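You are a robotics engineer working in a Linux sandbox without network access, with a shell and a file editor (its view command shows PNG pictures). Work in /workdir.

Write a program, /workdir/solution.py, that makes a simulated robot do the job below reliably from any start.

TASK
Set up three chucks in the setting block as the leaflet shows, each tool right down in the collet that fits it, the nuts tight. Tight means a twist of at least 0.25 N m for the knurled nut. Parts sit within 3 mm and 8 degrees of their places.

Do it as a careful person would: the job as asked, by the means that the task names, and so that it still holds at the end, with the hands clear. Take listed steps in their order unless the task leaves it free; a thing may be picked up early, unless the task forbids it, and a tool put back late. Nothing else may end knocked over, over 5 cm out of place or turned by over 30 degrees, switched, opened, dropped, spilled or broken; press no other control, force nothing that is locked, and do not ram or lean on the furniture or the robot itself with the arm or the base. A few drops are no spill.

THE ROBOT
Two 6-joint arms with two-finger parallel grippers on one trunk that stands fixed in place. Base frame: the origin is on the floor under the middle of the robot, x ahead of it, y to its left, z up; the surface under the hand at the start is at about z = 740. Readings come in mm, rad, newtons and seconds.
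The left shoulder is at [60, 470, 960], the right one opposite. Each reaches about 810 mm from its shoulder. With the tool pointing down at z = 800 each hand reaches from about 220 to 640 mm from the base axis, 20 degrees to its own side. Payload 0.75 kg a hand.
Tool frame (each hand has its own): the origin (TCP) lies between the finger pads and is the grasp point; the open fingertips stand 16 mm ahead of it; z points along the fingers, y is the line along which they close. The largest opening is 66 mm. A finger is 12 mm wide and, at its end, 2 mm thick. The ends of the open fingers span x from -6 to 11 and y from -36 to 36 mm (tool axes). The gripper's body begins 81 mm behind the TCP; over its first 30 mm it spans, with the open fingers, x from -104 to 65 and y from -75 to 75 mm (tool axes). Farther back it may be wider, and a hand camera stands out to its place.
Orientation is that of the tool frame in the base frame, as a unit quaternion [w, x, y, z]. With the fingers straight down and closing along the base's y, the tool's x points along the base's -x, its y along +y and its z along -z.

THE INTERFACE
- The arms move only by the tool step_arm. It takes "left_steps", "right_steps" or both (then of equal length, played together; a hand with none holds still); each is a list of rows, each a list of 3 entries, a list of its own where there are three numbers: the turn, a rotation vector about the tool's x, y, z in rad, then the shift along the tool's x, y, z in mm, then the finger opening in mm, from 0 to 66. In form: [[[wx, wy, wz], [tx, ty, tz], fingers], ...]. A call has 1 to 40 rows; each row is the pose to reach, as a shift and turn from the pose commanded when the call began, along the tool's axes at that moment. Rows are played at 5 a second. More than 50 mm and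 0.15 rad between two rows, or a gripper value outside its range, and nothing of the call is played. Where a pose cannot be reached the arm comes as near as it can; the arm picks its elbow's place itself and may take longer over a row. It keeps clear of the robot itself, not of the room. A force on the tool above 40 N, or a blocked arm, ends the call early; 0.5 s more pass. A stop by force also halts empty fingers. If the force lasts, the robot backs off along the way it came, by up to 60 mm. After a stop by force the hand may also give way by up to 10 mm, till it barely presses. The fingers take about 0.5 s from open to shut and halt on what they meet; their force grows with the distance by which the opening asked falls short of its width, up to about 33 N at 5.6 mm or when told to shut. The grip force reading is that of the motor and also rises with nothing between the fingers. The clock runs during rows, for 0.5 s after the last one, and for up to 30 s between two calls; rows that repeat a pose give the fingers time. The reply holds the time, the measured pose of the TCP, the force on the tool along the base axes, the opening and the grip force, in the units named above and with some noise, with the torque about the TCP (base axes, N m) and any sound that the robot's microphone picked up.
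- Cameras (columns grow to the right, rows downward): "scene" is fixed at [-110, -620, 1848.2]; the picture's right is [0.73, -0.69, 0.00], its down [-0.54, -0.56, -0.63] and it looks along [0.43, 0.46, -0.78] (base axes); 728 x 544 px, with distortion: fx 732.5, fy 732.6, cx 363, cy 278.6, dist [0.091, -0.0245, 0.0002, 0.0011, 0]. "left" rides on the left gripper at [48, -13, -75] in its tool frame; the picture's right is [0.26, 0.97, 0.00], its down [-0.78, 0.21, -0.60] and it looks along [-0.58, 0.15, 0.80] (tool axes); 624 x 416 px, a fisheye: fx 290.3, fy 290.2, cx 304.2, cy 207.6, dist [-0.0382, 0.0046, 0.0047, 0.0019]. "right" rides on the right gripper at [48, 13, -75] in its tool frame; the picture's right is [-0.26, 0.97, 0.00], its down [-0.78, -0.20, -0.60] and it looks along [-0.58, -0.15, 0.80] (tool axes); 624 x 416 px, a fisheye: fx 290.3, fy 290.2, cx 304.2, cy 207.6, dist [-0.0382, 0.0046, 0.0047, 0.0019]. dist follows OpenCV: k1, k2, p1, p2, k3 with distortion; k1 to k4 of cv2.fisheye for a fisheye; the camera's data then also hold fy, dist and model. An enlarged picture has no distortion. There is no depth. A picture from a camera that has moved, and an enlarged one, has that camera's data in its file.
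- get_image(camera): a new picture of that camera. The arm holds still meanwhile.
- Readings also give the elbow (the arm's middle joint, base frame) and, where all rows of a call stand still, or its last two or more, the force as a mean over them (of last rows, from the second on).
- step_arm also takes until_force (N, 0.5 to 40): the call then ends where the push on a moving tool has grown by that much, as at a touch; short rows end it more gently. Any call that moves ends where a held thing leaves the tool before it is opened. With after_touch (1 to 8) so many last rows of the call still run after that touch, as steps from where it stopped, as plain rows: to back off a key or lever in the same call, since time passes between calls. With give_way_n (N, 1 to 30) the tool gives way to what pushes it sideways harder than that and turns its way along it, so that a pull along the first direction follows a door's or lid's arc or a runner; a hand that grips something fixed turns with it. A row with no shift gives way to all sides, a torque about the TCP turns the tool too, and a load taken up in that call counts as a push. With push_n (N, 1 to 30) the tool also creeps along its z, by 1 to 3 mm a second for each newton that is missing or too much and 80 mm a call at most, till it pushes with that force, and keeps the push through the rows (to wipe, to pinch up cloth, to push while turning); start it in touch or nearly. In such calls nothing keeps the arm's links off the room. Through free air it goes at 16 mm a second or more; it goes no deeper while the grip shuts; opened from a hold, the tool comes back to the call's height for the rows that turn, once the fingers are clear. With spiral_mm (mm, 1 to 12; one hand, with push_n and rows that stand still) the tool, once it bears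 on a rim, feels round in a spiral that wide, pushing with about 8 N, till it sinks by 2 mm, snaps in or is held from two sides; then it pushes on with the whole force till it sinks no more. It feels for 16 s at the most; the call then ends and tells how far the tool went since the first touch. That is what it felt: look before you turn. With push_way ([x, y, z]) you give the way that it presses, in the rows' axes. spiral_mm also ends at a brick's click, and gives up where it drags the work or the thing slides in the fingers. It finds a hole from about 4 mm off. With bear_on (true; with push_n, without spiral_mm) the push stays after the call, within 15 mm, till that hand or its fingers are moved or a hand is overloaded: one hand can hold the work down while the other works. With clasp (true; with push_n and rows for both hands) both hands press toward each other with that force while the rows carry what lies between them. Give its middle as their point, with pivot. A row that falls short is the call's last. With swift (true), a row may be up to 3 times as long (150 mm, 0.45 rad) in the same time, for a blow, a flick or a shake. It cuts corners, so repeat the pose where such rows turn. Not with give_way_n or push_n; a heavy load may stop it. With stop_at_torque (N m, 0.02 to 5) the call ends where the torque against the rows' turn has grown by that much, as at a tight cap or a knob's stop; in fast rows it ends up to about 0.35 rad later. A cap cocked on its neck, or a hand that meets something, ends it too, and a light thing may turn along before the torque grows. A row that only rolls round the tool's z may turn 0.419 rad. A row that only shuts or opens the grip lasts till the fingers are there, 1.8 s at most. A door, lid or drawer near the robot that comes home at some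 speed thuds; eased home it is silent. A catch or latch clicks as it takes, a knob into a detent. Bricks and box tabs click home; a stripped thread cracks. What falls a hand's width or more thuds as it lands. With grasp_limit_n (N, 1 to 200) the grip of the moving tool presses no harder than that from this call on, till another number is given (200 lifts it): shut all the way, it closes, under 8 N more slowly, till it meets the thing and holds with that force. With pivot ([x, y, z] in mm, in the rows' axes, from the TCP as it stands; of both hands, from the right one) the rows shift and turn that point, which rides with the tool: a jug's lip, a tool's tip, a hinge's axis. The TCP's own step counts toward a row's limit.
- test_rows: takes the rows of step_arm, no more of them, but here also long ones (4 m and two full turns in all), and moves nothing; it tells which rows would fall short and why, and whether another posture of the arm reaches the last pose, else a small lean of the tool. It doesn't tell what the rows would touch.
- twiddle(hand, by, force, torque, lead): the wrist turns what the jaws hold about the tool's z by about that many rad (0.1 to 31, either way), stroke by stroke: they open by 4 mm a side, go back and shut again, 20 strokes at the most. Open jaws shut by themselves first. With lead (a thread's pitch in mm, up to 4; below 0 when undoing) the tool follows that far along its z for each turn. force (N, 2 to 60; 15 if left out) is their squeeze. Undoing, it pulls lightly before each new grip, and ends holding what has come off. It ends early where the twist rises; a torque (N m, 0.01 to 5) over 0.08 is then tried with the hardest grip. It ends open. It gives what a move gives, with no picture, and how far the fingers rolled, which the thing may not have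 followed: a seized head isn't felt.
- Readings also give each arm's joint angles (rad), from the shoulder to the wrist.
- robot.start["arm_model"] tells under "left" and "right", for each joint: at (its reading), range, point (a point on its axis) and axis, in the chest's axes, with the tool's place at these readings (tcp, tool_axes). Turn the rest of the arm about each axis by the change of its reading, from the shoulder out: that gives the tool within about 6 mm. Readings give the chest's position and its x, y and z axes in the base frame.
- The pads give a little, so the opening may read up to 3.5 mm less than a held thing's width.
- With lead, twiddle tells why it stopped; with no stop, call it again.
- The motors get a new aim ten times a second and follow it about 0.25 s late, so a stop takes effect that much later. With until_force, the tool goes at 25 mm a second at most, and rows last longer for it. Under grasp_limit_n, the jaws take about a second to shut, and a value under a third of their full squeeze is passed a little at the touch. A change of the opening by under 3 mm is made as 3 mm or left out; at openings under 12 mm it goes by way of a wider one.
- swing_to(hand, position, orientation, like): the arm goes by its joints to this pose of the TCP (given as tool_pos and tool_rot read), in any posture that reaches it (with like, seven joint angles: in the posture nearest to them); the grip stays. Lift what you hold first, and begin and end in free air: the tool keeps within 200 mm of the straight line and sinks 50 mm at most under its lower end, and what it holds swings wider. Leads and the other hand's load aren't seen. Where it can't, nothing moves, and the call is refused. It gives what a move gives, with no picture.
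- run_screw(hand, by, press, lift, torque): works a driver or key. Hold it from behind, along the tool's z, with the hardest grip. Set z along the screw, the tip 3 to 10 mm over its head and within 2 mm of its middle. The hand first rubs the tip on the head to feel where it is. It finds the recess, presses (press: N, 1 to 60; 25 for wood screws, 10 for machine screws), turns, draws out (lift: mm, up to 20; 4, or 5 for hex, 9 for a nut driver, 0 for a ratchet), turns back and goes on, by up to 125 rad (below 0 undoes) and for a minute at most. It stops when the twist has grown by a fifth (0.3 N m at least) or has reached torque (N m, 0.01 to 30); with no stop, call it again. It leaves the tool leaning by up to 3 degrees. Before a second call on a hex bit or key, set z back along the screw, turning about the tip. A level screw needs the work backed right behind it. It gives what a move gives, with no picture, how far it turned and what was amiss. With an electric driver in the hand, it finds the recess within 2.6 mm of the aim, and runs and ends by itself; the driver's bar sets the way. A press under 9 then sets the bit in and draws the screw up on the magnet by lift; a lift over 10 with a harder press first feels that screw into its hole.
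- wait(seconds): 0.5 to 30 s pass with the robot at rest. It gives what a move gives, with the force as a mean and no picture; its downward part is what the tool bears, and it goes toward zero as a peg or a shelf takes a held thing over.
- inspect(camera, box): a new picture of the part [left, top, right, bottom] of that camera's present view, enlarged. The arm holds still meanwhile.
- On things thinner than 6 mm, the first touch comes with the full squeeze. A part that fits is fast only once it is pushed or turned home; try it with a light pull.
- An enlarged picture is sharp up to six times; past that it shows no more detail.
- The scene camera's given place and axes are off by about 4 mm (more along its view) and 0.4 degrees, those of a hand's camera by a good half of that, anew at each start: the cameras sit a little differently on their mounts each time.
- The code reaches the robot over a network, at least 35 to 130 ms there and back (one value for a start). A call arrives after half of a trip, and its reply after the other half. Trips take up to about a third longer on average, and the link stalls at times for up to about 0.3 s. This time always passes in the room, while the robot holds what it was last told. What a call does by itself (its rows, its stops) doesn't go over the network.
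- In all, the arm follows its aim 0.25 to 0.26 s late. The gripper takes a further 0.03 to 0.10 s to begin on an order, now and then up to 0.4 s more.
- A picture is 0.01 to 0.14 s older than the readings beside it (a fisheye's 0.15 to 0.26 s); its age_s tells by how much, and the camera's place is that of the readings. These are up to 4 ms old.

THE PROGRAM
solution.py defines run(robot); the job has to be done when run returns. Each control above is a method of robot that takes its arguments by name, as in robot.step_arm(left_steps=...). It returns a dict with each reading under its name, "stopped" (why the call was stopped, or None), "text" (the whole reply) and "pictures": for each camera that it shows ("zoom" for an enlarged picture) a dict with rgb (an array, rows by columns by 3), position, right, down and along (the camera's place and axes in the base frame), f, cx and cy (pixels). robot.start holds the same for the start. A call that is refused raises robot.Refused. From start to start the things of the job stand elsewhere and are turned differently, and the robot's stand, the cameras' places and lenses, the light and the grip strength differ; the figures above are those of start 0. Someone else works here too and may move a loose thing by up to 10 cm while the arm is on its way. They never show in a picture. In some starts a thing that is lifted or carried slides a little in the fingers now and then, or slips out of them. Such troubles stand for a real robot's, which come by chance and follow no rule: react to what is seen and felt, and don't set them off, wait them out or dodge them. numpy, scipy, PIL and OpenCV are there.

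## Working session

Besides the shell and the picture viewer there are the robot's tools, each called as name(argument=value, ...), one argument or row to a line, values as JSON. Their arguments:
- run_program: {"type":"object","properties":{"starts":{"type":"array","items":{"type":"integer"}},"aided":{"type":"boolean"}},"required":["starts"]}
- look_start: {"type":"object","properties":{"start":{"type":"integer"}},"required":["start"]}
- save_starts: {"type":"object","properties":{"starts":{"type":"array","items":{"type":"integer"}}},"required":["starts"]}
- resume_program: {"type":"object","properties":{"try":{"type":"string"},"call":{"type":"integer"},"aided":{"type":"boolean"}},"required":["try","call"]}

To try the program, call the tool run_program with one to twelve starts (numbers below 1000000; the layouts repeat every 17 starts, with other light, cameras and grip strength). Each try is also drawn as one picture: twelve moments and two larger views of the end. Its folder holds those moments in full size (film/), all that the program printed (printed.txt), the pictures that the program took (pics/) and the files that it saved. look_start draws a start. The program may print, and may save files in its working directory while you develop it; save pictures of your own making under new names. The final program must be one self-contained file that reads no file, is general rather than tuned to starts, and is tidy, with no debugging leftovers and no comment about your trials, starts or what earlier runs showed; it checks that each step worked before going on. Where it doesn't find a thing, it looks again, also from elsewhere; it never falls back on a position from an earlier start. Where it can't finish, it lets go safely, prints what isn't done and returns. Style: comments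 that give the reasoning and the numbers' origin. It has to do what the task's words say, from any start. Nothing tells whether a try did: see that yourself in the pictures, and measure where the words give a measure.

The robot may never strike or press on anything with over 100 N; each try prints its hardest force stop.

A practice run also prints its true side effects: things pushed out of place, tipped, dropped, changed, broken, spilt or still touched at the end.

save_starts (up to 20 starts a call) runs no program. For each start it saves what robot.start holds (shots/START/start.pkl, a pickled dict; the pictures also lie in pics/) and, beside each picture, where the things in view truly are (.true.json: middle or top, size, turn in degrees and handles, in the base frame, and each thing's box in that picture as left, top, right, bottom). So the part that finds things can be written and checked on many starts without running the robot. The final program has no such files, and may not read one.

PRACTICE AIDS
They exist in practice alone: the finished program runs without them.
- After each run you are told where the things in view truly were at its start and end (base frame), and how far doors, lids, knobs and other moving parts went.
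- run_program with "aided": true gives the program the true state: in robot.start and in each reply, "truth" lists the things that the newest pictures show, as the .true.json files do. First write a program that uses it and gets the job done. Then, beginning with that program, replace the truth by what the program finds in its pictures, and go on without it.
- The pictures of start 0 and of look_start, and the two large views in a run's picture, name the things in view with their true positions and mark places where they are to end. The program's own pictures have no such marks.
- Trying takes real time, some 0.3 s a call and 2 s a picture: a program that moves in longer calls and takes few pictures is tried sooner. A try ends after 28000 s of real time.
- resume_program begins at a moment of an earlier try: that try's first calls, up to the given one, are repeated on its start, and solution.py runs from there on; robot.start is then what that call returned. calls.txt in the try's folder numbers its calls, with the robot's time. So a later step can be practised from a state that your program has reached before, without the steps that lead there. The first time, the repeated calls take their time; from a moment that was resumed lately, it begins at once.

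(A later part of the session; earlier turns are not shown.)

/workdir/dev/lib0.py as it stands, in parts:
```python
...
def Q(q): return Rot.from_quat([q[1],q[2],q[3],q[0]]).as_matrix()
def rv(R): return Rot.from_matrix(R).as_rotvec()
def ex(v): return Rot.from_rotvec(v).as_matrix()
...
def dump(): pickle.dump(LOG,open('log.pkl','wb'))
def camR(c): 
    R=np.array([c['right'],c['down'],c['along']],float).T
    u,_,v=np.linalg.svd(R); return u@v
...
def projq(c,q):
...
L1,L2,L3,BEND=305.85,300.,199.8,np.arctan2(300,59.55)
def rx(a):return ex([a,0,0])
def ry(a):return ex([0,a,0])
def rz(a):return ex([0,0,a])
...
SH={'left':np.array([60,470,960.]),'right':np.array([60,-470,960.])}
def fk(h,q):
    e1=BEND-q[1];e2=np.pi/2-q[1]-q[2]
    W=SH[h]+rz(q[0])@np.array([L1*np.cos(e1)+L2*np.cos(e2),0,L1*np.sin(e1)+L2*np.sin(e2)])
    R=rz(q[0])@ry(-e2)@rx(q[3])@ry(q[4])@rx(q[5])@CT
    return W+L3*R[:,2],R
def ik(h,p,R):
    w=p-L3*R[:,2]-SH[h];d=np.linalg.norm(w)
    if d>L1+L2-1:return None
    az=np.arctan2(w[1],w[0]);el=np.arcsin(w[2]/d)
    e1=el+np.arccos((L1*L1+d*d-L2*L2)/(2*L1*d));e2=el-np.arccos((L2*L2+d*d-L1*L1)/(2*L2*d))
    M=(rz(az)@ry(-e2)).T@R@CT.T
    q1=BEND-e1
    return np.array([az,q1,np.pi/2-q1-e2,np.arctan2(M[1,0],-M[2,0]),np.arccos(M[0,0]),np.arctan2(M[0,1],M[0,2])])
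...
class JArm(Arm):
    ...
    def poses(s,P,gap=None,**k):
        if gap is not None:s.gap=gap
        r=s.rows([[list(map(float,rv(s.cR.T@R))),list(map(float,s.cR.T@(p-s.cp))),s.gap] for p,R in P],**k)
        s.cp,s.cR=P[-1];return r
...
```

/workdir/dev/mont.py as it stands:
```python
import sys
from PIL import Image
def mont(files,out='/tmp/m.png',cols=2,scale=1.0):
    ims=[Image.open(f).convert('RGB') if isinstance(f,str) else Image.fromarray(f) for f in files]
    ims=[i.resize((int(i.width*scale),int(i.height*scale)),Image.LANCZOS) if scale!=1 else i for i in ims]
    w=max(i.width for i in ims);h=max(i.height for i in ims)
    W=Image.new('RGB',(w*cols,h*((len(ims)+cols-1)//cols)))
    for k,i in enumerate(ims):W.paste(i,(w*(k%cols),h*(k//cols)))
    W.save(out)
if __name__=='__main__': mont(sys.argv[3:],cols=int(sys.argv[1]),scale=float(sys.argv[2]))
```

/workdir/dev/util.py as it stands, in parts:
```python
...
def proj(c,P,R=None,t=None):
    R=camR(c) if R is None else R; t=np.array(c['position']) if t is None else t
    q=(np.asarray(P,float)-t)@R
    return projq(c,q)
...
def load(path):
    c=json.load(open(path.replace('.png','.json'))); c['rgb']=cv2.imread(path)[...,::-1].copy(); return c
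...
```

View /tmp/m.png

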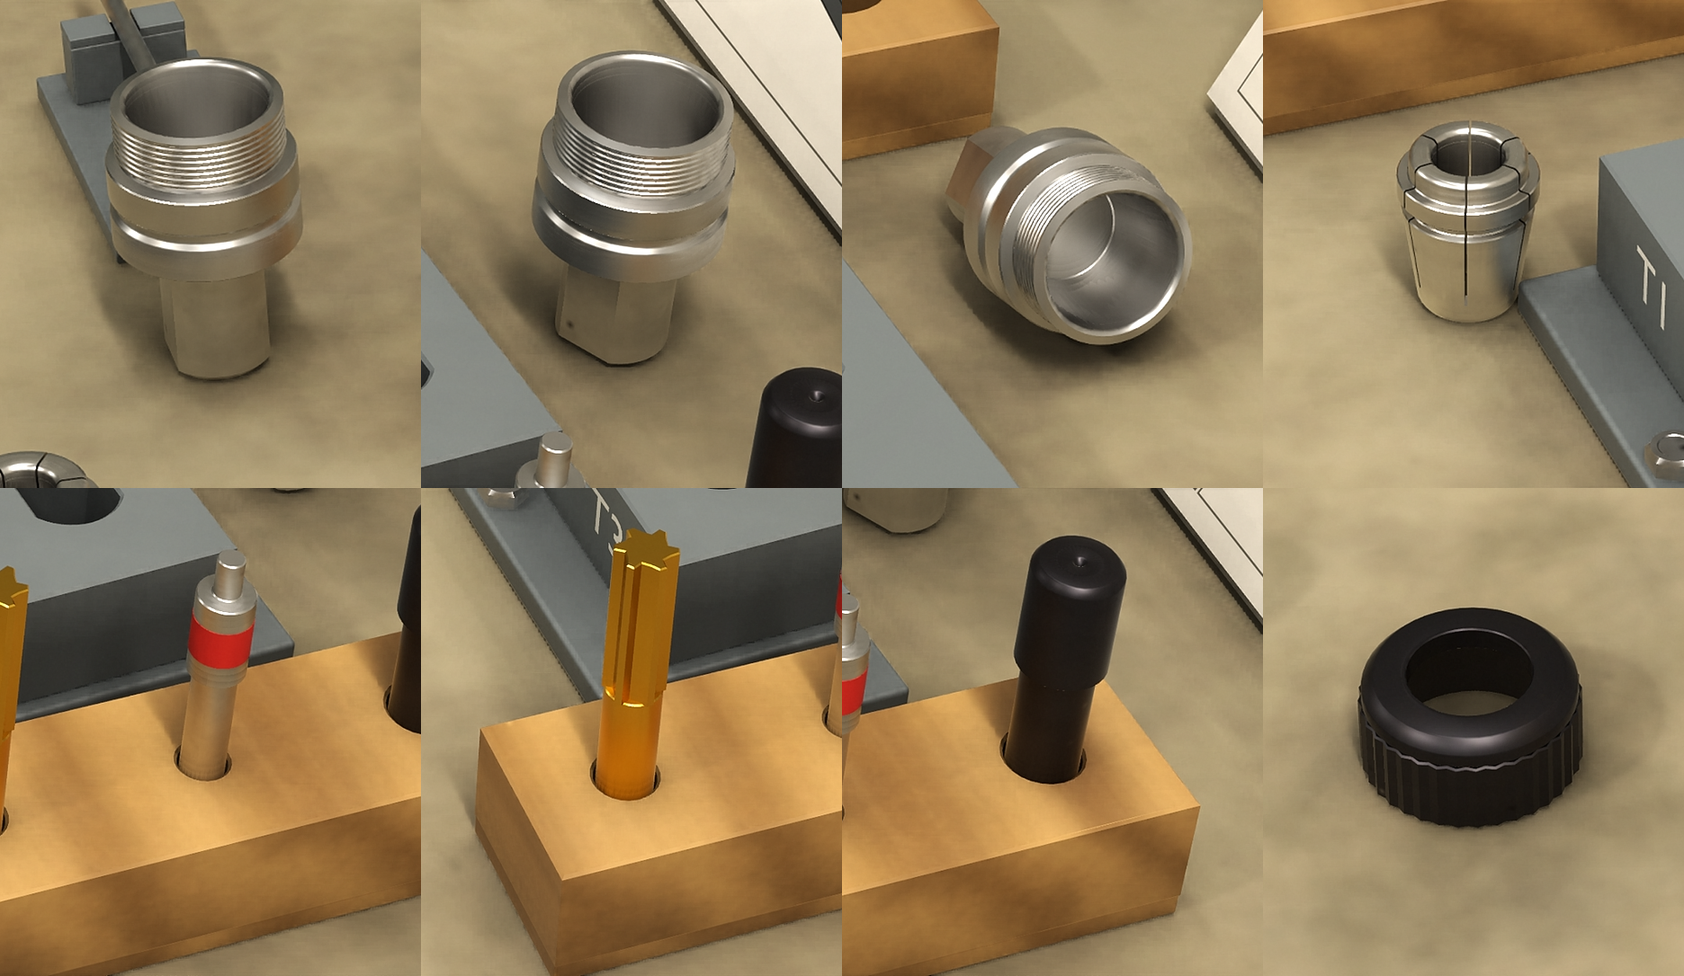

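```bash
cd /workdir; cat >> dev/util.py <<'E'
def ortho(c,o,ex,ey,nx,ny,s):
    u,v=np.meshgrid((np.arange(nx)-nx//2)/s,(np.arange(ny)-ny//2)/s)
    P=np.array(o,float)+u[...,None]*np.array(ex,float)+v[...,None]*np.array(ey,float);m=proj(c,P).astype(np.float32)
    return cv2.remap(c['rgb'],m[...,0],m[...,1],cv2.INTER_CUBIC)
def grid(im,s,step=5,lab=10):
    im=im.copy();h,w=im.shape[:2];ov=im.copy()
    for k in range(-200,200):
        x=int(round(w//2+k*step*s));y=int(round(h//2+k*step*s))
        if 0<=x<w:
            cv2.line(ov,(x,0),(x,h),(255,255,0),1)
            if (k*step)%lab==0:cv2.putText(im,str(k*step),(x+2,12),0,.4,(255,0,0));cv2.putText(ov,str(k*step),(x+2,12),0,.4,(255,0,0))
        if 0<=y<h:
            cv2.line(ov,(0,y),(w,y),(255,255,0),1)
            if (k*step)%lab==0:cv2.putText(im,str(k*step),(2,y-2),0,.4,(255,0,0));cv2.putText(ov,str(k*step),(2,y-2),0,.4,(255,0,0))
    return cv2.addWeighted(im,.75,ov,.25,0)
E
python3 - <<'E'
import sys,glob;sys.path.insert(0,'dev')
from util import *
from mont import mont
c=load('runs/002_start2/pics/006_zoom.png');c2=load('runs/002_start2/pics/008_zoom.png')
a=grid(ortho(c,[548.9,-12.5,780],[0,-1,0],[-1,0,0],1500,640,6),6)
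b=grid(np.clip(ortho(c2,[548.9,61.8,780],[0,-1,0],[-1,0,0],750,640,18)*1.6,0,255).astype(np.uint8),18,1,5)
e=grid(ortho(c,[521.5,-12.5,760],[0,-1,0],[0,0,-1],750,640,3),3)
mont([a,np.hstack([b,e])],cols=1)
E
```

```text
(no output)
```

View /tmp/m.png

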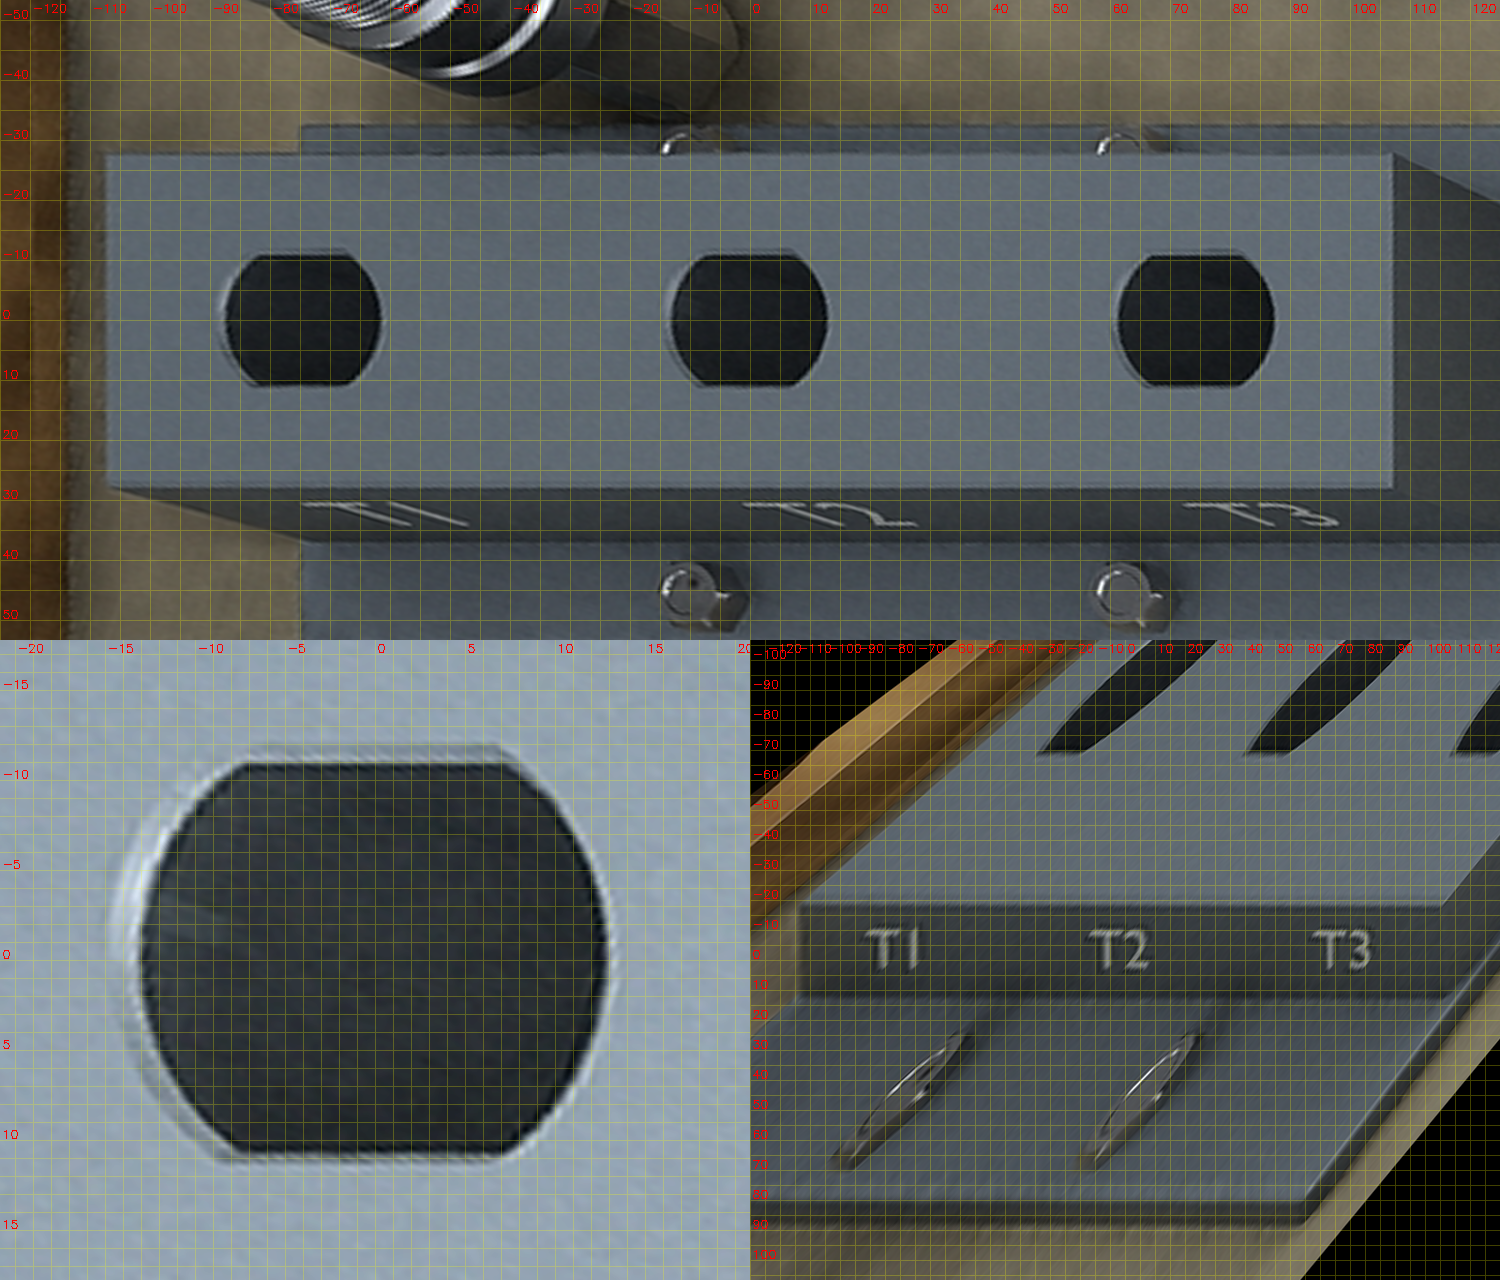

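```bash
cd /workdir; cat > dev/vis0.py <<'E'
import numpy as np,cv2,sys,glob
sys.path.insert(0,'/workdir/dev')
from util import *
from mont import mont
from lib0 import fk,ik,canon,Q,rv,ex,rx,ry,rz,SH,ori
def segs(a,b,step=8.,K=5):
    a,b=np.array(a,float),np.array(b,float);G=max(1,int(round(np.linalg.norm(b-a)/step)))
    t=(np.arange(G*K)+.5)/(G*K);return (a+t[:,None]*(b-a)).reshape(G,K,3)
def arc(r,z,a0,a1,G,K=5,c=(0,0)):
    t=a0+(a1-a0)*(np.arange(G*K)+.5)/(G*K);return np.stack([c[0]+r*np.cos(t),c[1]+r*np.sin(t),0*t+z],-1).reshape(G,K,3)
BP=dict(L=107.8,W=28,H=32,pitch=75,r=12.8,fl=10.7,ch=.8,FW=45)
def block_edges(eye,b=BP):
    """block frame: x across (away from robot), y along, z=0 top"""
    L,W,H=b['L'],b['W'],b['H'];E=[];S=[]
    C=[(-W,-L),(W,-L),(W,L),(-W,L)]
    for i in range(4):
        p,q=np.r_[C[i],0],np.r_[C[(i+1)%4],0];e=segs(p+(q-p)*.02,q-(q-p)*.02,np.linalg.norm(q-p)/(6 if i%2==0 else 20));E.append(e);S+=[0]*len(e)
    for y in (-b['pitch'],0,b['pitch']):
        o=[]
        for r,fl,z in((b['r'],b['fl'],-b['ch']),(b['r']+b['ch'],b['fl']+b['ch'],0)):
            a=np.arccos(fl/r);h=r*np.sin(a)*.85
            o.append(np.concatenate([segs((fl,y-h,z),(fl,y+h,z),h),arc(r,z,a+.05,np.pi-a-.05,5,c=(0,y)),segs((-fl,y+h,z),(-fl,y-h,z),h),arc(r,z,np.pi+a+.05,2*np.pi-a-.05,5,c=(0,y))]))
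        face=np.einsum('gi,gi->g',np.cross(o[1][:,2]-o[0][:,2],o[0][:,-1]-o[0][:,0]),eye-o[0][:,2])>0
        E.append(np.where(face[:,None,None],o[0],o[1]));S+=[1]*14
    return np.concatenate(E),np.array(S)
def prep(c):
    c['im']=cv2.GaussianBlur(np.sqrt(c['rgb'].astype(np.float32)/255+.02),(0,0),.6);return c
def match(c,uv,sign,w,pull=1.0):
    t=uv[:,-1]-uv[:,0];t/=np.linalg.norm(t,axis=1)[:,None]+1e-9;n=np.stack([-t[:,1],t[:,0]],1)
    st=max(.5,w/12);o=np.arange(-w-1.5,w+1.51,st)
    m=(uv[:,:,None]+o[None,None,:,None]*n[:,None,None]).astype(np.float32);G,K,N=m.shape[:3]
    p=cv2.remap(c['im'],m.reshape(G*K,N,2),None,cv2.INTER_LINEAR,borderMode=cv2.BORDER_REPLICATE).reshape(G,K,N,3).mean(1)
    k=max(1,int(round(1/st)));d=p[:,2*k:]-p[:,:-2*k];o=o[k:-k]
    g=np.linalg.norm(d,axis=2);g=np.where((sign[:,None]*d.sum(2))<0,0,g)
    pk=np.zeros_like(g);pk[:,1:-1]=np.where((g[:,1:-1]>=g[:,2:])&(g[:,1:-1]>g[:,:-2]),g[:,1:-1],0)
    i=np.argmax(pk*np.exp(-pull*(o/w)**2),1).clip(1,len(o)-2);a=np.arange(G)
    g0,g1,g2=g[a,i-1],g[a,i],g[a,i+1];off=o[i]+st*np.clip((g2-g0)/(2*(2*g1-g0-g2)+1e-9),-.5,.5)
    H,W=c['im'].shape[:2];mid=uv.mean(1);ok=(mid[:,0]>3)&(mid[:,0]<W-4)&(mid[:,1]>3)&(mid[:,1]<H-4)
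    if c.get('model')=='fisheye':ok&=np.hypot(mid[:,0]-c['cx'],mid[:,1]-c['cy'])<300
    return n,mid+off[:,None]*n,np.where(ok,pk[a,i],0),ok
def fit(cs,model,x,sig,ws):
    """model(x,c)->(points in camera frame (G,K,3),sign)"""
    x=np.array(x,float);x0=x.copy();sig=np.array(sig,float)
    for w in ws:
        M=[];
        for c in cs:
            q,s=model(x,c);M.append(match(c,projq(c,q),s,w))
        n,tgt,g,ok=[np.concatenate(z) for z in zip(*M)]
        res=lambda x:np.einsum('gi,gi->g',np.concatenate([projq(c,model(x,c)[0]).mean(1) for c in cs])-tgt,n)
        r=res(x);J=np.stack([(res(x+np.eye(len(x))[k]*sig[k]*1e-3)-r)/1e-3 for k in range(len(x))],1)
        J[np.abs(J).max(1)>3e3*max(1,np.median(np.abs(J).max(1))/30)]=0
        d=np.zeros(len(x));w0=np.clip(g/.05,0,1)**2
        for sc in (w/2,w/3,w/4,w/5):
            sc=max(sc,.5);e=r+J@d;wt=w0/(1+(e/sc)**2)**2/sc**2/4
            Hs=(J.T*wt)@J+np.eye(len(x));d=-np.linalg.solve(Hs,(J.T*wt)@r+(x-x0)/sig)
        x=x+d*sig
    e=r+J@d;good=(np.abs(e)<1)&(g>.025)
    return x,dict(n=int(good.sum()),seen=int(ok.sum()),rms=float(np.sqrt(np.mean(e[good]**2))) if good.any() else 9,sd=np.sqrt(np.diag(np.linalg.inv(Hs)))*sig,good=good)
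def draw(c,q,good=None,s=1):
    im=cv2.resize(c['rgb'],None,fx=s,fy=s,interpolation=cv2.INTER_CUBIC);uv=projq(c,q)
    for i,u in enumerate(uv):
        if np.abs(u).max()<3000:cv2.polylines(im,[(((u+.5)*s-.5)*16).astype(np.int32)],False,(0,255,0) if good is None or good[i] else (255,0,0),1,cv2.LINE_AA,4)
    return im
def loadrun(d):
    L=pickle.load(open(d+'/log.pkl','rb'));f=[p for p in sorted(glob.glob(d+'/pics/*.png')) if not p.split('/')[-1].startswith('000')]
    return L,f
E
python3 - <<'E'
import sys;sys.path.insert(0,'dev')
from vis0 import *
np.set_printoptions(precision=2,suppress=True,linewidth=200)
for d,B0 in(('runs/008_start13',[549,-10]),('runs/008_start6',[571,-26])):
    L,f=loadrun(d);f=f[1:];assert len(L)==len(f)
    cs=[prep(load(p)) for p in f[:3]]
    def model(x,c,b=BP):
        R=rz(x[2]);o=np.array([x[0],x[1],778.]);E,s=block_edges((np.array(c['position'])-o)@R,b)
        return (E@R.T+o-c['position'])@camR(c),s*SG
    for SG in(1,-1):
        best=max((fit(cs[:1],model,[B0[0]+i,B0[1]+j,0],[20,20,.2],[16,10,6,3,2]) for i in(-8,0,8) for j in(-8,0,8)),key=lambda z:z[1]['n'])
        print(SG,best[0],best[1]['n'],best[1]['seen'],best[1]['rms'])
E
```

```text
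1 [542.68  -0.35   0.  ] 66 92 0.4248463835125706
-1 [542.58   0.26   0.  ] 45 92 0.3351162393443661
1 [583.23 -14.03  -0.  ] 22 92 0.4017833869790761
-1 [582.9  -14.03   0.  ] 20 92 0.36732550719166307
```

```bash
cd /workdir; python3 - <<'E'
import sys;sys.path.insert(0,'dev')
from vis0 import *
np.set_printoptions(precision=2,suppress=True,linewidth=200)
o=[]
for d,B0 in(('runs/008_start13',[549,-10]),('runs/008_start6',[571,-26])):
    L,f=loadrun(d);f=f[1:];assert len(L)==len(f)
    cs=[prep(load(p)) for p in f[:3]]
    def model(x,c,b=BP):
        R=rz(x[2]);o=np.array([x[0],x[1],778.+x[3]]);E,s=block_edges((np.array(c['position'])-o)@R,b)
        return (E@R.T+o-c['position'])@camR(c),s
    best=max((fit(cs[:1],model,[B0[0]+i,B0[1]+j,0,0],[20,20,.2,5],[16,10,6,3,2]) for i in(-16,-8,0,8,16) for j in(-30,-20,-10,0,10,20)),key=lambda z:z[1]['n'])
    print(best[0],best[1]['n'],best[1]['seen'],best[1]['rms'])
    o.append(draw(cs[0],model(best[0],cs[0])[0],best[1]['good']))
mont(o)
E
```

```text
[541.04  -5.07   0.     3.62] 71 92 0.34041677651711644
[582.52 -15.7    0.     1.21] 23 92 0.358725225414978
```

View /tmp/m.png

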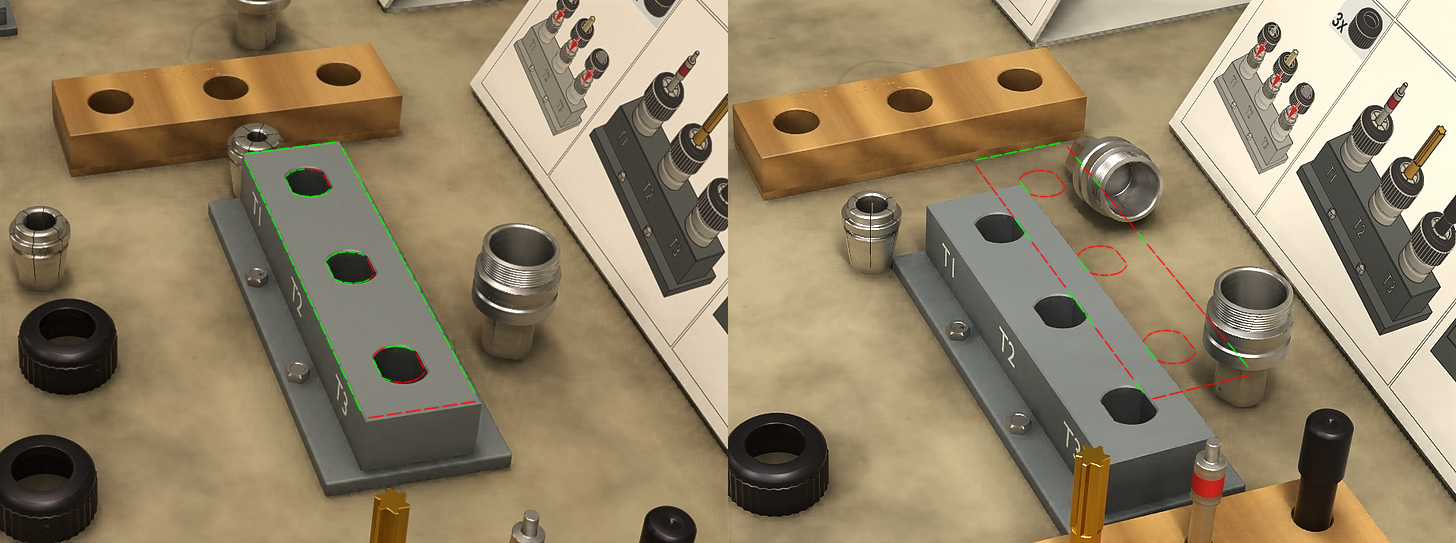

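```bash
cd /workdir; cat > dev/cal1.py <<'E'
import sys;sys.path.insert(0,'dev')
from vis0 import *
np.set_printoptions(precision=2,suppress=True,linewidth=200)
o=[]
for d,B0 in(('runs/008_start13',[543,-2]),('runs/008_start6',[549,-60])):
    L,f=loadrun(d);f=f[1:];assert len(L)==len(f)
    cs=[prep(load(p)) for p in f[:3]]
    K=['L','W','r','fl','ch']
    def model(x,c):
        b=dict(BP);b.update(zip(K,x[6:]))
        R=ex([x[4],x[5],x[2]]);o=np.array([x[0],x[1],778.+x[3]]);E,s=block_edges((np.array(c['position'])-o)@R,b)
        return (E@R.T+o-c['position'])@camR(c),s
    g=[BP[k] for k in K]
    best=max((fit(cs[:1],model,[B0[0]+i,B0[1]+j,0,0,0,0]+g,[20,20,.2,5,.01,.01]+[.01]*5,[16,10,6,3,2]) for i in(-8,0,8) for j in(-10,0,10)),key=lambda z:z[1]['n'])
    best=fit(cs,model,best[0],[20,20,.2,5,.01,.01]+[.5]*5,[8,6,4,3,2,2])
    print(best[0],best[1]['n'],best[1]['seen'],best[1]['rms'],best[1]['sd'])
    o.append(draw(cs[2],model(best[0],cs[2])[0],best[1]['good'][-92:]))
mont(o)
E
python3 dev/cal1.py
```

```text
[540.95  -6.57   0.     3.9    0.01   0.   108.07  27.97  13.    10.84  -0.05] 210 214 0.25862997039126195 [1.28 3.3  0.   2.86 0.   0.   0.17 0.17 0.07 0.12 0.11]
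[540.85 -53.64   0.01   5.72   0.    -0.   108.09  28.02  13.08  10.92   0.01] 222 223 0.2309937163923304 [1.62 3.06 0.   2.74 0.   0.   0.15 0.17 0.06 0.09 0.09]
```

View /tmp/m.png

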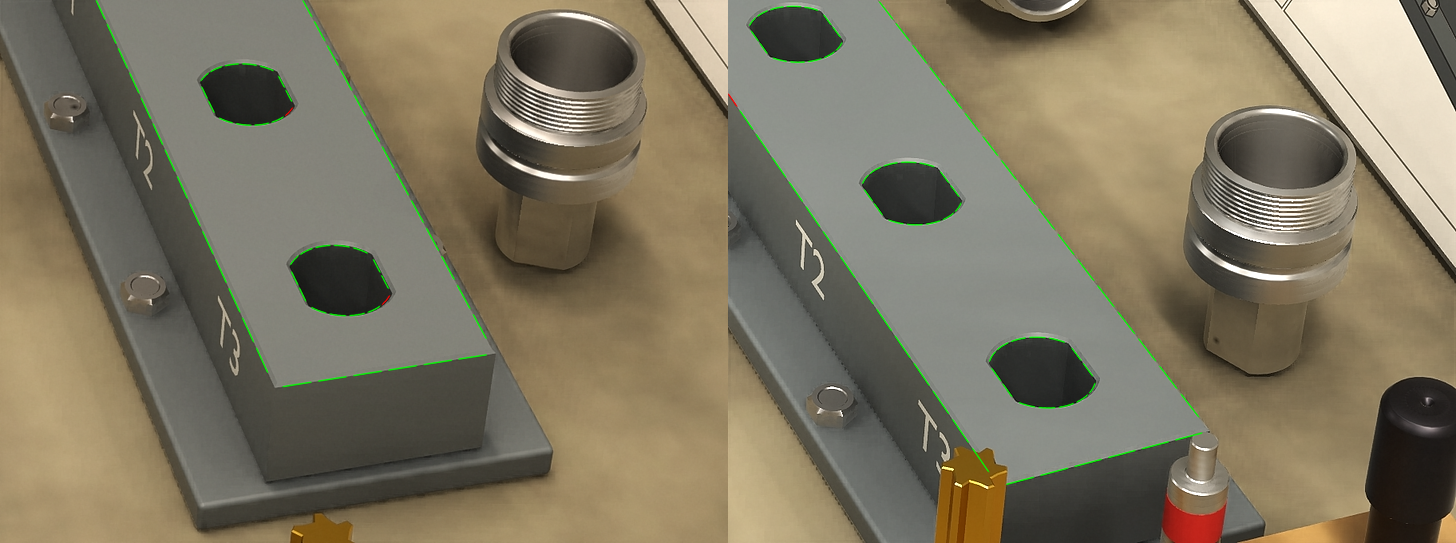

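```bash
cd /workdir; sed -i 's/eye-o\[0\]\[:,2\])>0/eye-o[0][:,2])<0/; s/L=107.8/L=108/' dev/vis0.py; cat >> dev/cal1.py <<'E'
x=best[0];R=ex([x[4],x[5],x[2]]);O=np.array([x[0],x[1],778.+x[3]])
a=grid(ortho(cs[2],O+R@[0,-108,-20],R@[1,0,0],R@[0,0,-1],800,500,8),8,2,10)
b=grid(ortho(cs[2],O+R@[0,0,-32],R@[0,-1,0],R@[-1,0,0],800,500,3),3,5,20)
L,f=loadrun('runs/008_start13');cs=[prep(load(p)) for p in f[1:4]]
x=fit(cs,model,[541,-6.57,0,3.9,0.01,0]+g,[20,20,.2,5,.01,.01]+[.5]*5,[8,6,4,3,2,2])[0];R=ex([x[4],x[5],x[2]]);O=np.array([x[0],x[1],778.+x[3]])
a=grid(ortho(cs[2],O+R@[0,-108,-20],R@[1,0,0],R@[0,0,-1],800,500,8),8,2,10)
b=grid(ortho(cs[0],O+R@[0,0,-32],R@[0,-1,0],R@[-1,0,0],800,500,3),3,5,20)
mont([a,b])
E
python3 dev/cal1.py
```

```text
[540.92  -6.61   0.     3.97   0.01   0.   108.13  27.96  12.64  10.63   0.37] 208 214 0.26947748755372813 [1.23 3.19 0.   2.75 0.   0.   0.17 0.16 0.3  0.29 0.28]
[541.57 -52.29   0.01   4.51   0.    -0.   108.15  28.08  12.73  10.57   0.39] 223 223 0.2640357432541675 [1.61 3.03 0.   2.71 0.   0.   0.15 0.17 0.29 0.29 0.28]
```

View /tmp/m.png

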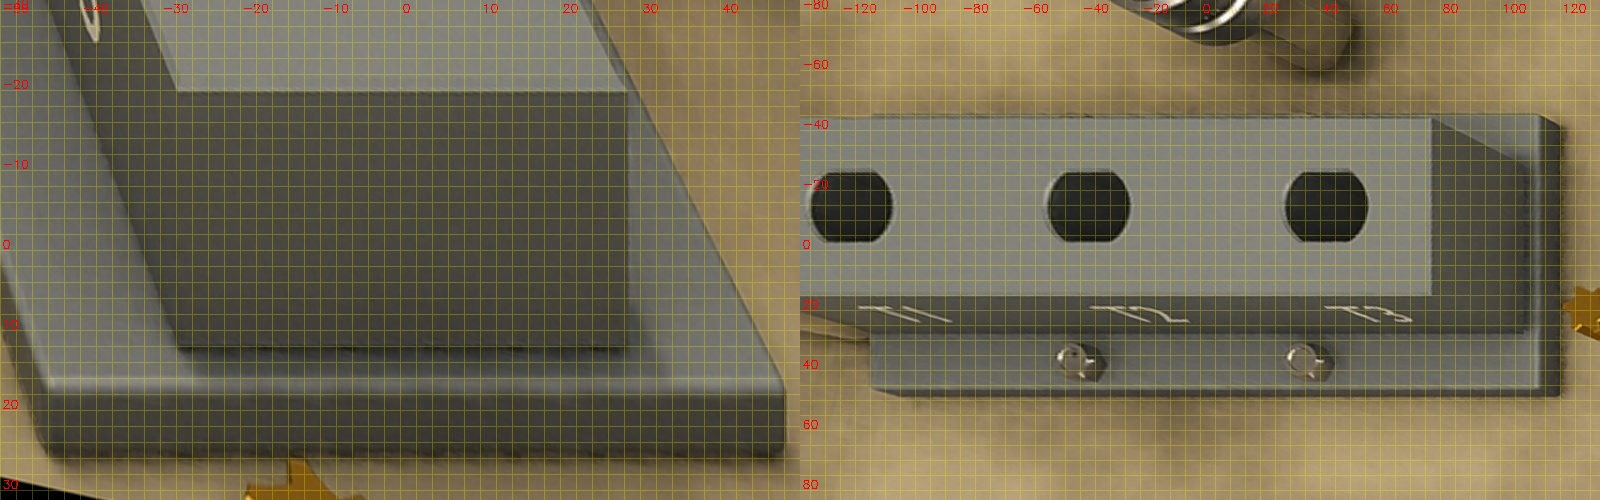

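```bash
cd /workdir; sed -i 's/r=12.8,fl=10.7,ch=.8/r=12.7,fl=10.6,ch=.5/' dev/vis0.py; cat > dev/cal2.py <<'E'
import sys;sys.path.insert(0,'dev')
from vis0 import *
np.set_printoptions(precision=2,suppress=True,linewidth=200)
def campose(c,B,yaw,R0,t0,search=True):
    Rb=rz(yaw);E,s=block_edges((t0-B)@Rb);E=E@Rb.T+B
    def model(x,c):
        R=ex(x[:3])@R0;t=t0+x[3:6];return (E-t)@R,s
    starts=[np.zeros(6)]
    if search:
        g=cv2.GaussianBlur(c['im'].mean(2),(0,0),2.)
        hole=np.array([[0,y,0] for y in(-75,0,75)]);an=np.arange(8)*np.pi/4;ring=hole[:,None]+np.stack([19*np.cos(an),21*np.sin(an),0*an],1)
        inn=hole[:,None]+np.stack([5*np.cos(an),6*np.sin(an),0*an],1)
        P=np.stack([inn,ring])@Rb.T+B
        X=np.array([[*(R0@np.radians([a,b,r])),*(R0[:,2]*z)] for a in np.arange(-9,9.1,.75) for b in np.arange(-9,9.1,.75) for r in(-6,-3,0,3,6) for z in(-15,0,15)])
        Rs=Rot.from_rotvec(X[:,:3]).as_matrix()@R0
        q=np.einsum('hpi,hij->hpj',P.reshape(1,-1,3)-t0-X[:,None,3:],Rs);uv=projq(c,q).astype(np.float32)
        v=cv2.remap(g,uv,None,cv2.INTER_LINEAR,borderMode=cv2.BORDER_REPLICATE).reshape(-1,2,3,8)
        sc=np.clip(np.sort(v[:,1],2)[:,:,1]-v[:,0].max(2),0,.3).sum(1)
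        starts=X[np.argsort(-sc)[:4]]
    x,i=max((fit([c],model,x,[.05]*3+[15]*3,[10,6,4,2,2]) for x in starts),key=lambda z:z[1]['n'])
    R=ex(x[:3])@R0;t=t0+x[3:6];R0,t0=R,t;E,s=block_edges((t0-B)@Rb);E=E@Rb.T+B
    x,i=fit([c],model,np.zeros(6),[.05]*3+[15]*3,[2,2]);i['q']=model(x,c)[0]
    return ex(x[:3])@R0,t0+x[3:6],i
if __name__=='__main__':
  for d,B,yaw in(('runs/008_start13',[541.5,-4,780],0),('runs/008_start6',[543,-50,780],.01)):
    L,f=loadrun(d);f=f[1:];B=np.array(B,float);out=[];o=[]
    for l,p in zip(L,f):
        if l['tag']!='cal':continue
        c=prep(load(p));R0=camR(c);t0=np.array(c['position'])
        R,t,i=campose(c,B,yaw,R0,t0);h=l['cam']
        out.append(dict(h=h,l=l,R=R,t=t,R0=R0,t0=t0,n=i['n'],seen=i['seen'],sd=i['sd'],file=p))
        if len(out)%12==0:print(h,i['n'],i['seen'],'%.2f'%i['rms'],np.degrees(rv(R@R0.T)),t-t0,np.degrees(i['sd'][:3]),i['sd'][3:]);o.append(draw(c,i['q'],i['good']))
    pickle.dump(out,open(d+'/poses.pkl','wb'));print([x['n'] for x in out])
  mont(o[:6],cols=3)
E
time python3 dev/cal2.py
```

```text
left 84 92 0.41 [-2.15  1.4  -3.39] [-10.59  -2.59   5.95] [0.64 0.65 0.97] [4.66 6.23 5.98]
left 71 71 0.34 [-3.34 -1.86 -2.56] [-3.28 -1.14  2.38] [0.51 0.62 0.53] [2.09 3.15 2.02]
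left 15 58 0.33 [ 7.27 -0.04  8.13] [  1.33 -10.23  -3.21] [0.83 2.02 0.46] [5.07 1.47 4.4 ]
right 92 92 0.24 [-1.51 -0.36  2.54] [ 5.19  5.95 -0.46] [0.24 0.41 0.2 ] [1.02 1.12 0.92]
right 92 92 0.29 [-1.81 -0.57  2.12] [2.74 7.17 2.27] [0.54 0.61 0.68] [3.06 3.48 4.74]
right 80 92 0.22 [-0.85 -1.58  2.36] [ 3.11  8.3  -1.45] [0.45 0.84 0.32] [2.28 1.59 3.26]
right 92 92 0.28 [-0.95 -1.59  1.92] [3.92 8.17 0.69] [0.36 0.59 0.29] [1.21 1.12 2.51]
[68, 91, 92, 92, 80, 60, 80, 78, 85, 92, 89, 84, 91, 84, 84, 92, 92, 92, 80, 89, 87, 91, 88, 71, 87, 53, 38, 80, 90, 11, 16, 63, 84, 45, 14, 15, 25, 77, 63, 90, 73, 15, 14, 87, 45, 84, 71, 92, 91, 91, 92, 92, 69, 88, 91, 88, 92, 91, 61, 92, 89, 91, 92, 91, 92, 90, 88, 92, 91, 92, 91, 80, 91, 92, 92, 88, 64, 91, 72, 92, 90, 88, 92, 92, 83, 85, 83, 92, 90, 92]
left 70 92 0.38 [ 2.23  0.91 -0.9 ] [4.08 5.69 7.6 ] [0.79 0.83 0.65] [2.54 4.73 4.92]
left 81 92 0.42 [ 0.46 -1.72 -1.27] [ 2.23 12.6   0.93] [0.36 1.21 0.3 ] [3.63 2.   4.39]
left 76 92 0.41 [ 0.25 -2.62 -1.29] [-0.98 12.19 -1.9 ] [0.4  1.54 0.42] [5.79 4.82 6.6 ]
right 87 92 0.45 [ 2.52  1.06 -1.75] [ 8.57  9.44 -0.87] [0.32 0.42 0.34] [0.92 1.72 1.34]
right 90 92 0.40 [ 2.13  0.75 -1.85] [ 5.73 12.16 -2.85] [0.29 0.48 0.2 ] [1.2  1.23 0.97]
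right 70 92 0.37 [ 1.43  0.77 -2.77] [ 7.61 12.11 -1.64] [0.4  0.9  0.31] [1.62 0.8  3.67]
right 83 92 0.45 [ 2.63  1.71 -0.72] [7.62 4.22 0.57] [0.41 0.41 0.65] [0.98 3.59 1.65]
[29, 80, 92, 53, 86, 64, 92, 82, 88, 89, 78, 70, 89, 90, 84, 87, 82, 73, 75, 90, 92, 91, 69, 81, 92, 83, 88, 67, 83, 90, 67, 76, 84, 90, 88, 76, 79, 92, 92, 90, 71, 91, 80, 86, 92, 86, 70, 87, 76, 89, 61, 84, 61, 88, 77, 90, 86, 87, 80, 90, 83, 79, 84, 89, 83, 84, 85, 84, 85, 78, 87, 70, 70, 88, 79, 65, 74, 86, 71, 62, 69, 73, 84, 83, 91, 88, 11, 12, 50, 82]
real	0m25.057s
user	0m23.339s
sys	0m2.100s
```

View /tmp/m.png

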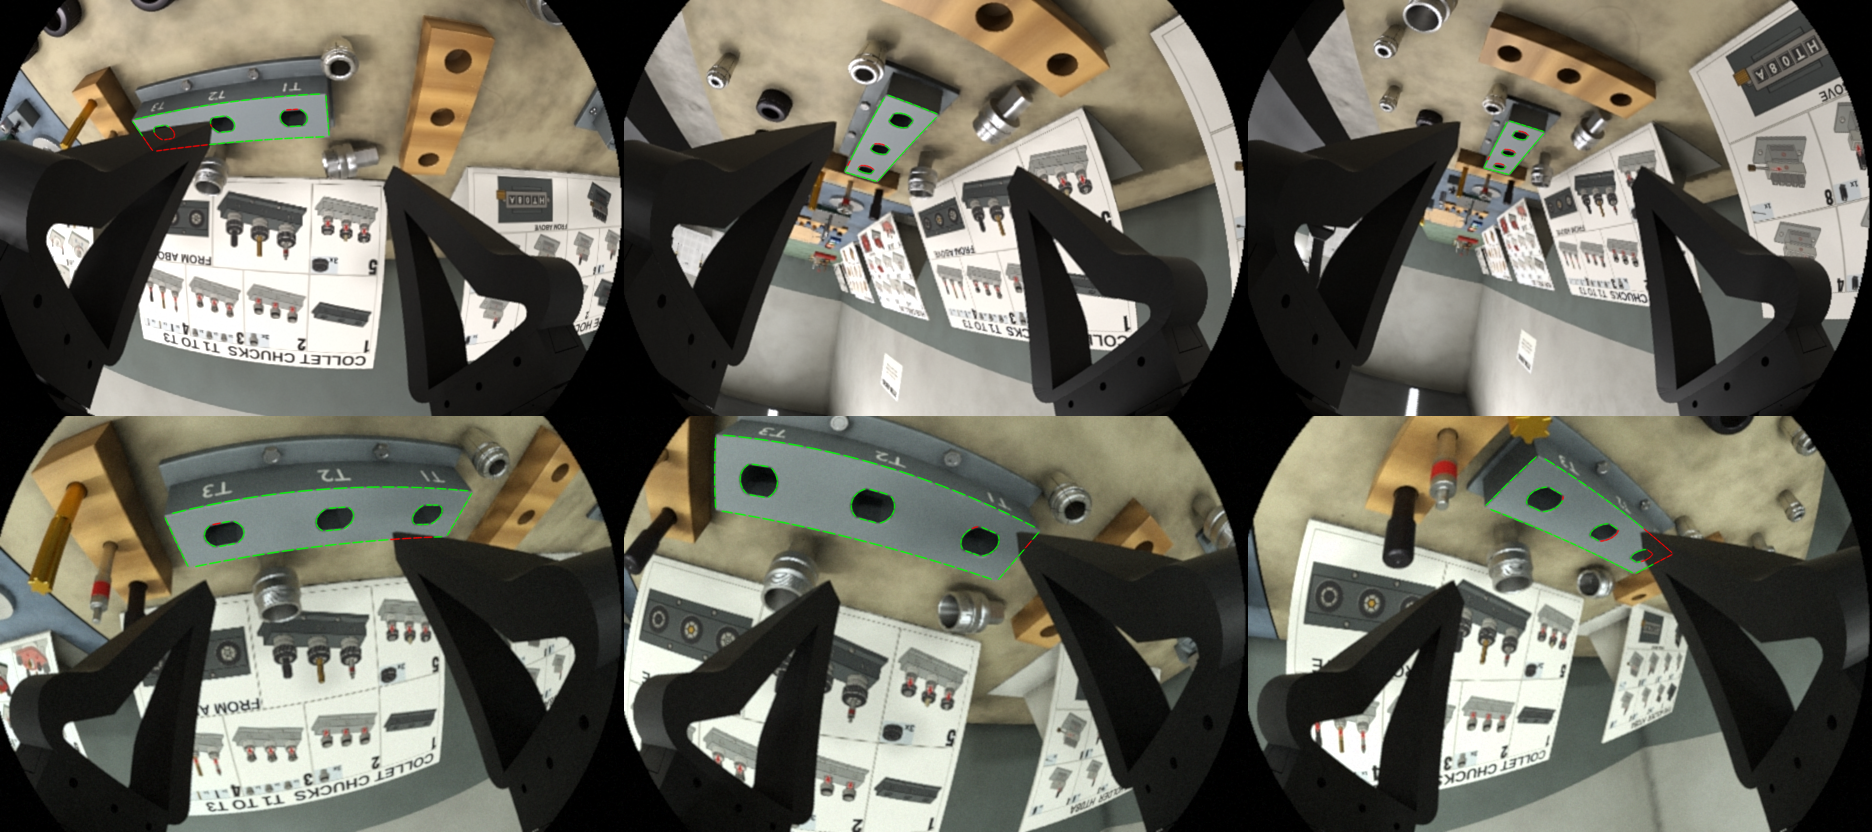

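```bash
cd /workdir; cat > dev/cal3.py <<'E'
import sys;sys.path.insert(0,'dev')
from vis0 import *
from lib0 import BEND
np.set_printoptions(precision=2,suppress=True,linewidth=200)
def getdata(d,B,yaw):
    D=[];B=np.array(B,float)
    prev={}
    for o in pickle.load(open(d+'/poses.pkl','rb')):
        h=o['h'];r=o['l']['r'];q=ik(h,np.array(r[h+'_tool_pos']),Q(r[h+'_tool_rot']))
        if q is None:continue
        o['q']=q;o['dir']=np.sign(q-prev.get(h,q));o['dq']=q-prev.get(h,q);prev[h]=q
        if o['n']<60:continue
        c=prep(load(o['file']));Rb=rz(yaw);E,s=block_edges((o['t']-B)@Rb)
        uv=projq(c,(E@Rb.T+B-o['t'])@o['R']);n,tgt,g,ok=match(c,uv,s,2)
        good=(np.abs(np.einsum('gi,gi->g',uv.mean(1)-tgt,n))<1)&(g>.025);del c['im'],c['rgb']
        o.update(c=c,E=E[good],nn=n[good],tgt=tgt[good]);D.append(o)
    return D
def grav(q):
    # moment arms
    e1=BEND-q[1];e2=np.pi/2-q[1]-q[2];p,R=fk('left',q);u=np.array([np.cos(q[0]),np.sin(q[0]),0]);z=R[:,2]
    a3=rz(q[0])@ry(-e2);ax4=a3[:,0];ax5=(a3@rx(q[3]))[:,1];g=np.array([0,0,-1.])
    hz=z@u
    return np.array([0,(.9*np.cos(e1)+.6*np.cos(e2)+.15*hz),.6*np.cos(e2)+.15*hz,np.cross(z,g)@ax4,np.cross(z,g)@ax5,np.cross(-R[:,0],g)@z])
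def true_cam(o,dq,m):
    p0,R0=fk(o['h'],o['q']);p1,R1=fk(o['h'],o['q']+dq);E=R1@R0.T
    R=E@o['R0'];return R@ex(m[:3]),p1+E@(o['t0']-p0)+R@m[3:]
def resid(o,dq,m,B,yaw):
    R,t=true_cam(o,dq,m);return np.einsum('gi,gi->g',projq(o['c'],(o['E']@rz(yaw).T+B-t)@R).mean(1)-o['tgt'],o['nn'])
def solve(D,B,yaw,feat,sig):
    nf=len(sig)
    def un(x,o):
        y=x[4+(o['h']=='left')*(12+nf):][:12+nf];return y[:6]+feat(o)@y[12:],y[6:12],B+x[:3],yaw+x[3]
    S=np.r_[8,8,2,.02,np.tile(np.r_[[.03]*6,[.004]*3,[2]*3,sig],2)]
    for o in D:o['f']=None
    f=lambda x:np.concatenate([resid(o,*un(x*S,o))/.6 for o in D]+[x])
    s=least_squares(f,np.zeros(len(S)),loss='soft_l1',max_nfev=8);x=s.x*S
    rr=[resid(o,*un(x,o)) for o in D]
    print(' block',x[:4])
    for k,h in enumerate(('right','left')):
        y=x[4+k*(12+nf):][:12+nf];print(' ',h,'rms %.2f'%np.sqrt(np.mean(np.concatenate([r for r,o in zip(rr,D) if o['h']==h])**2)),'off',y[:6]*1e3,'cam',y[6:9]*1e3,y[9:12],'x',y[12:]*1e3)
    return x,un
if __name__=='__main__':
  for d,B,yaw in(('runs/008_start13',[541.5,-4,780],0),('runs/008_start6',[543,-50,780],.01)):
    D=getdata(d,B,yaw);B=np.array(B,float);print(d,len(D))
    for o in D:o['g']=grav(o['q'])
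    solve(D,B,yaw,lambda o:np.zeros((6,0)),[])
    solve(D,B,yaw,lambda o:np.diag(o['g'])[:,1:],[.03]*5)
    solve(D,B,yaw,lambda o:np.hstack([np.diag(o['g'])[:,1:],np.diag(o['dir'])]),[.03]*5+[.01]*6)
    solve(D,B,yaw,lambda o:np.hstack([np.diag(o['g'])[:,1:],np.diag(np.tanh(o['g']*20))[:,3:],np.diag(o['dir'])]),[.03]*5+[.01]*9)
E
time python3 dev/cal3.py
```

```text
Traceback (most recent call last):
  File "/workdir/dev/cal3.py", line 44, in <module>
    D=getdata(d,B,yaw);B=np.array(B,float);print(d,len(D))
  File "/workdir/dev/cal3.py", line 9, in getdata
    h=o['h'];r=o['l']['r'];q=ik(h,np.array(r[h+'_tool_pos']),Q(r[h+'_tool_rot']))
                                           ~^^^^^^^^^^^^^^^
KeyError: 'left_tool_pos'

real	0m0.359s
user	0m0.504s
sys	0m0.040s
```

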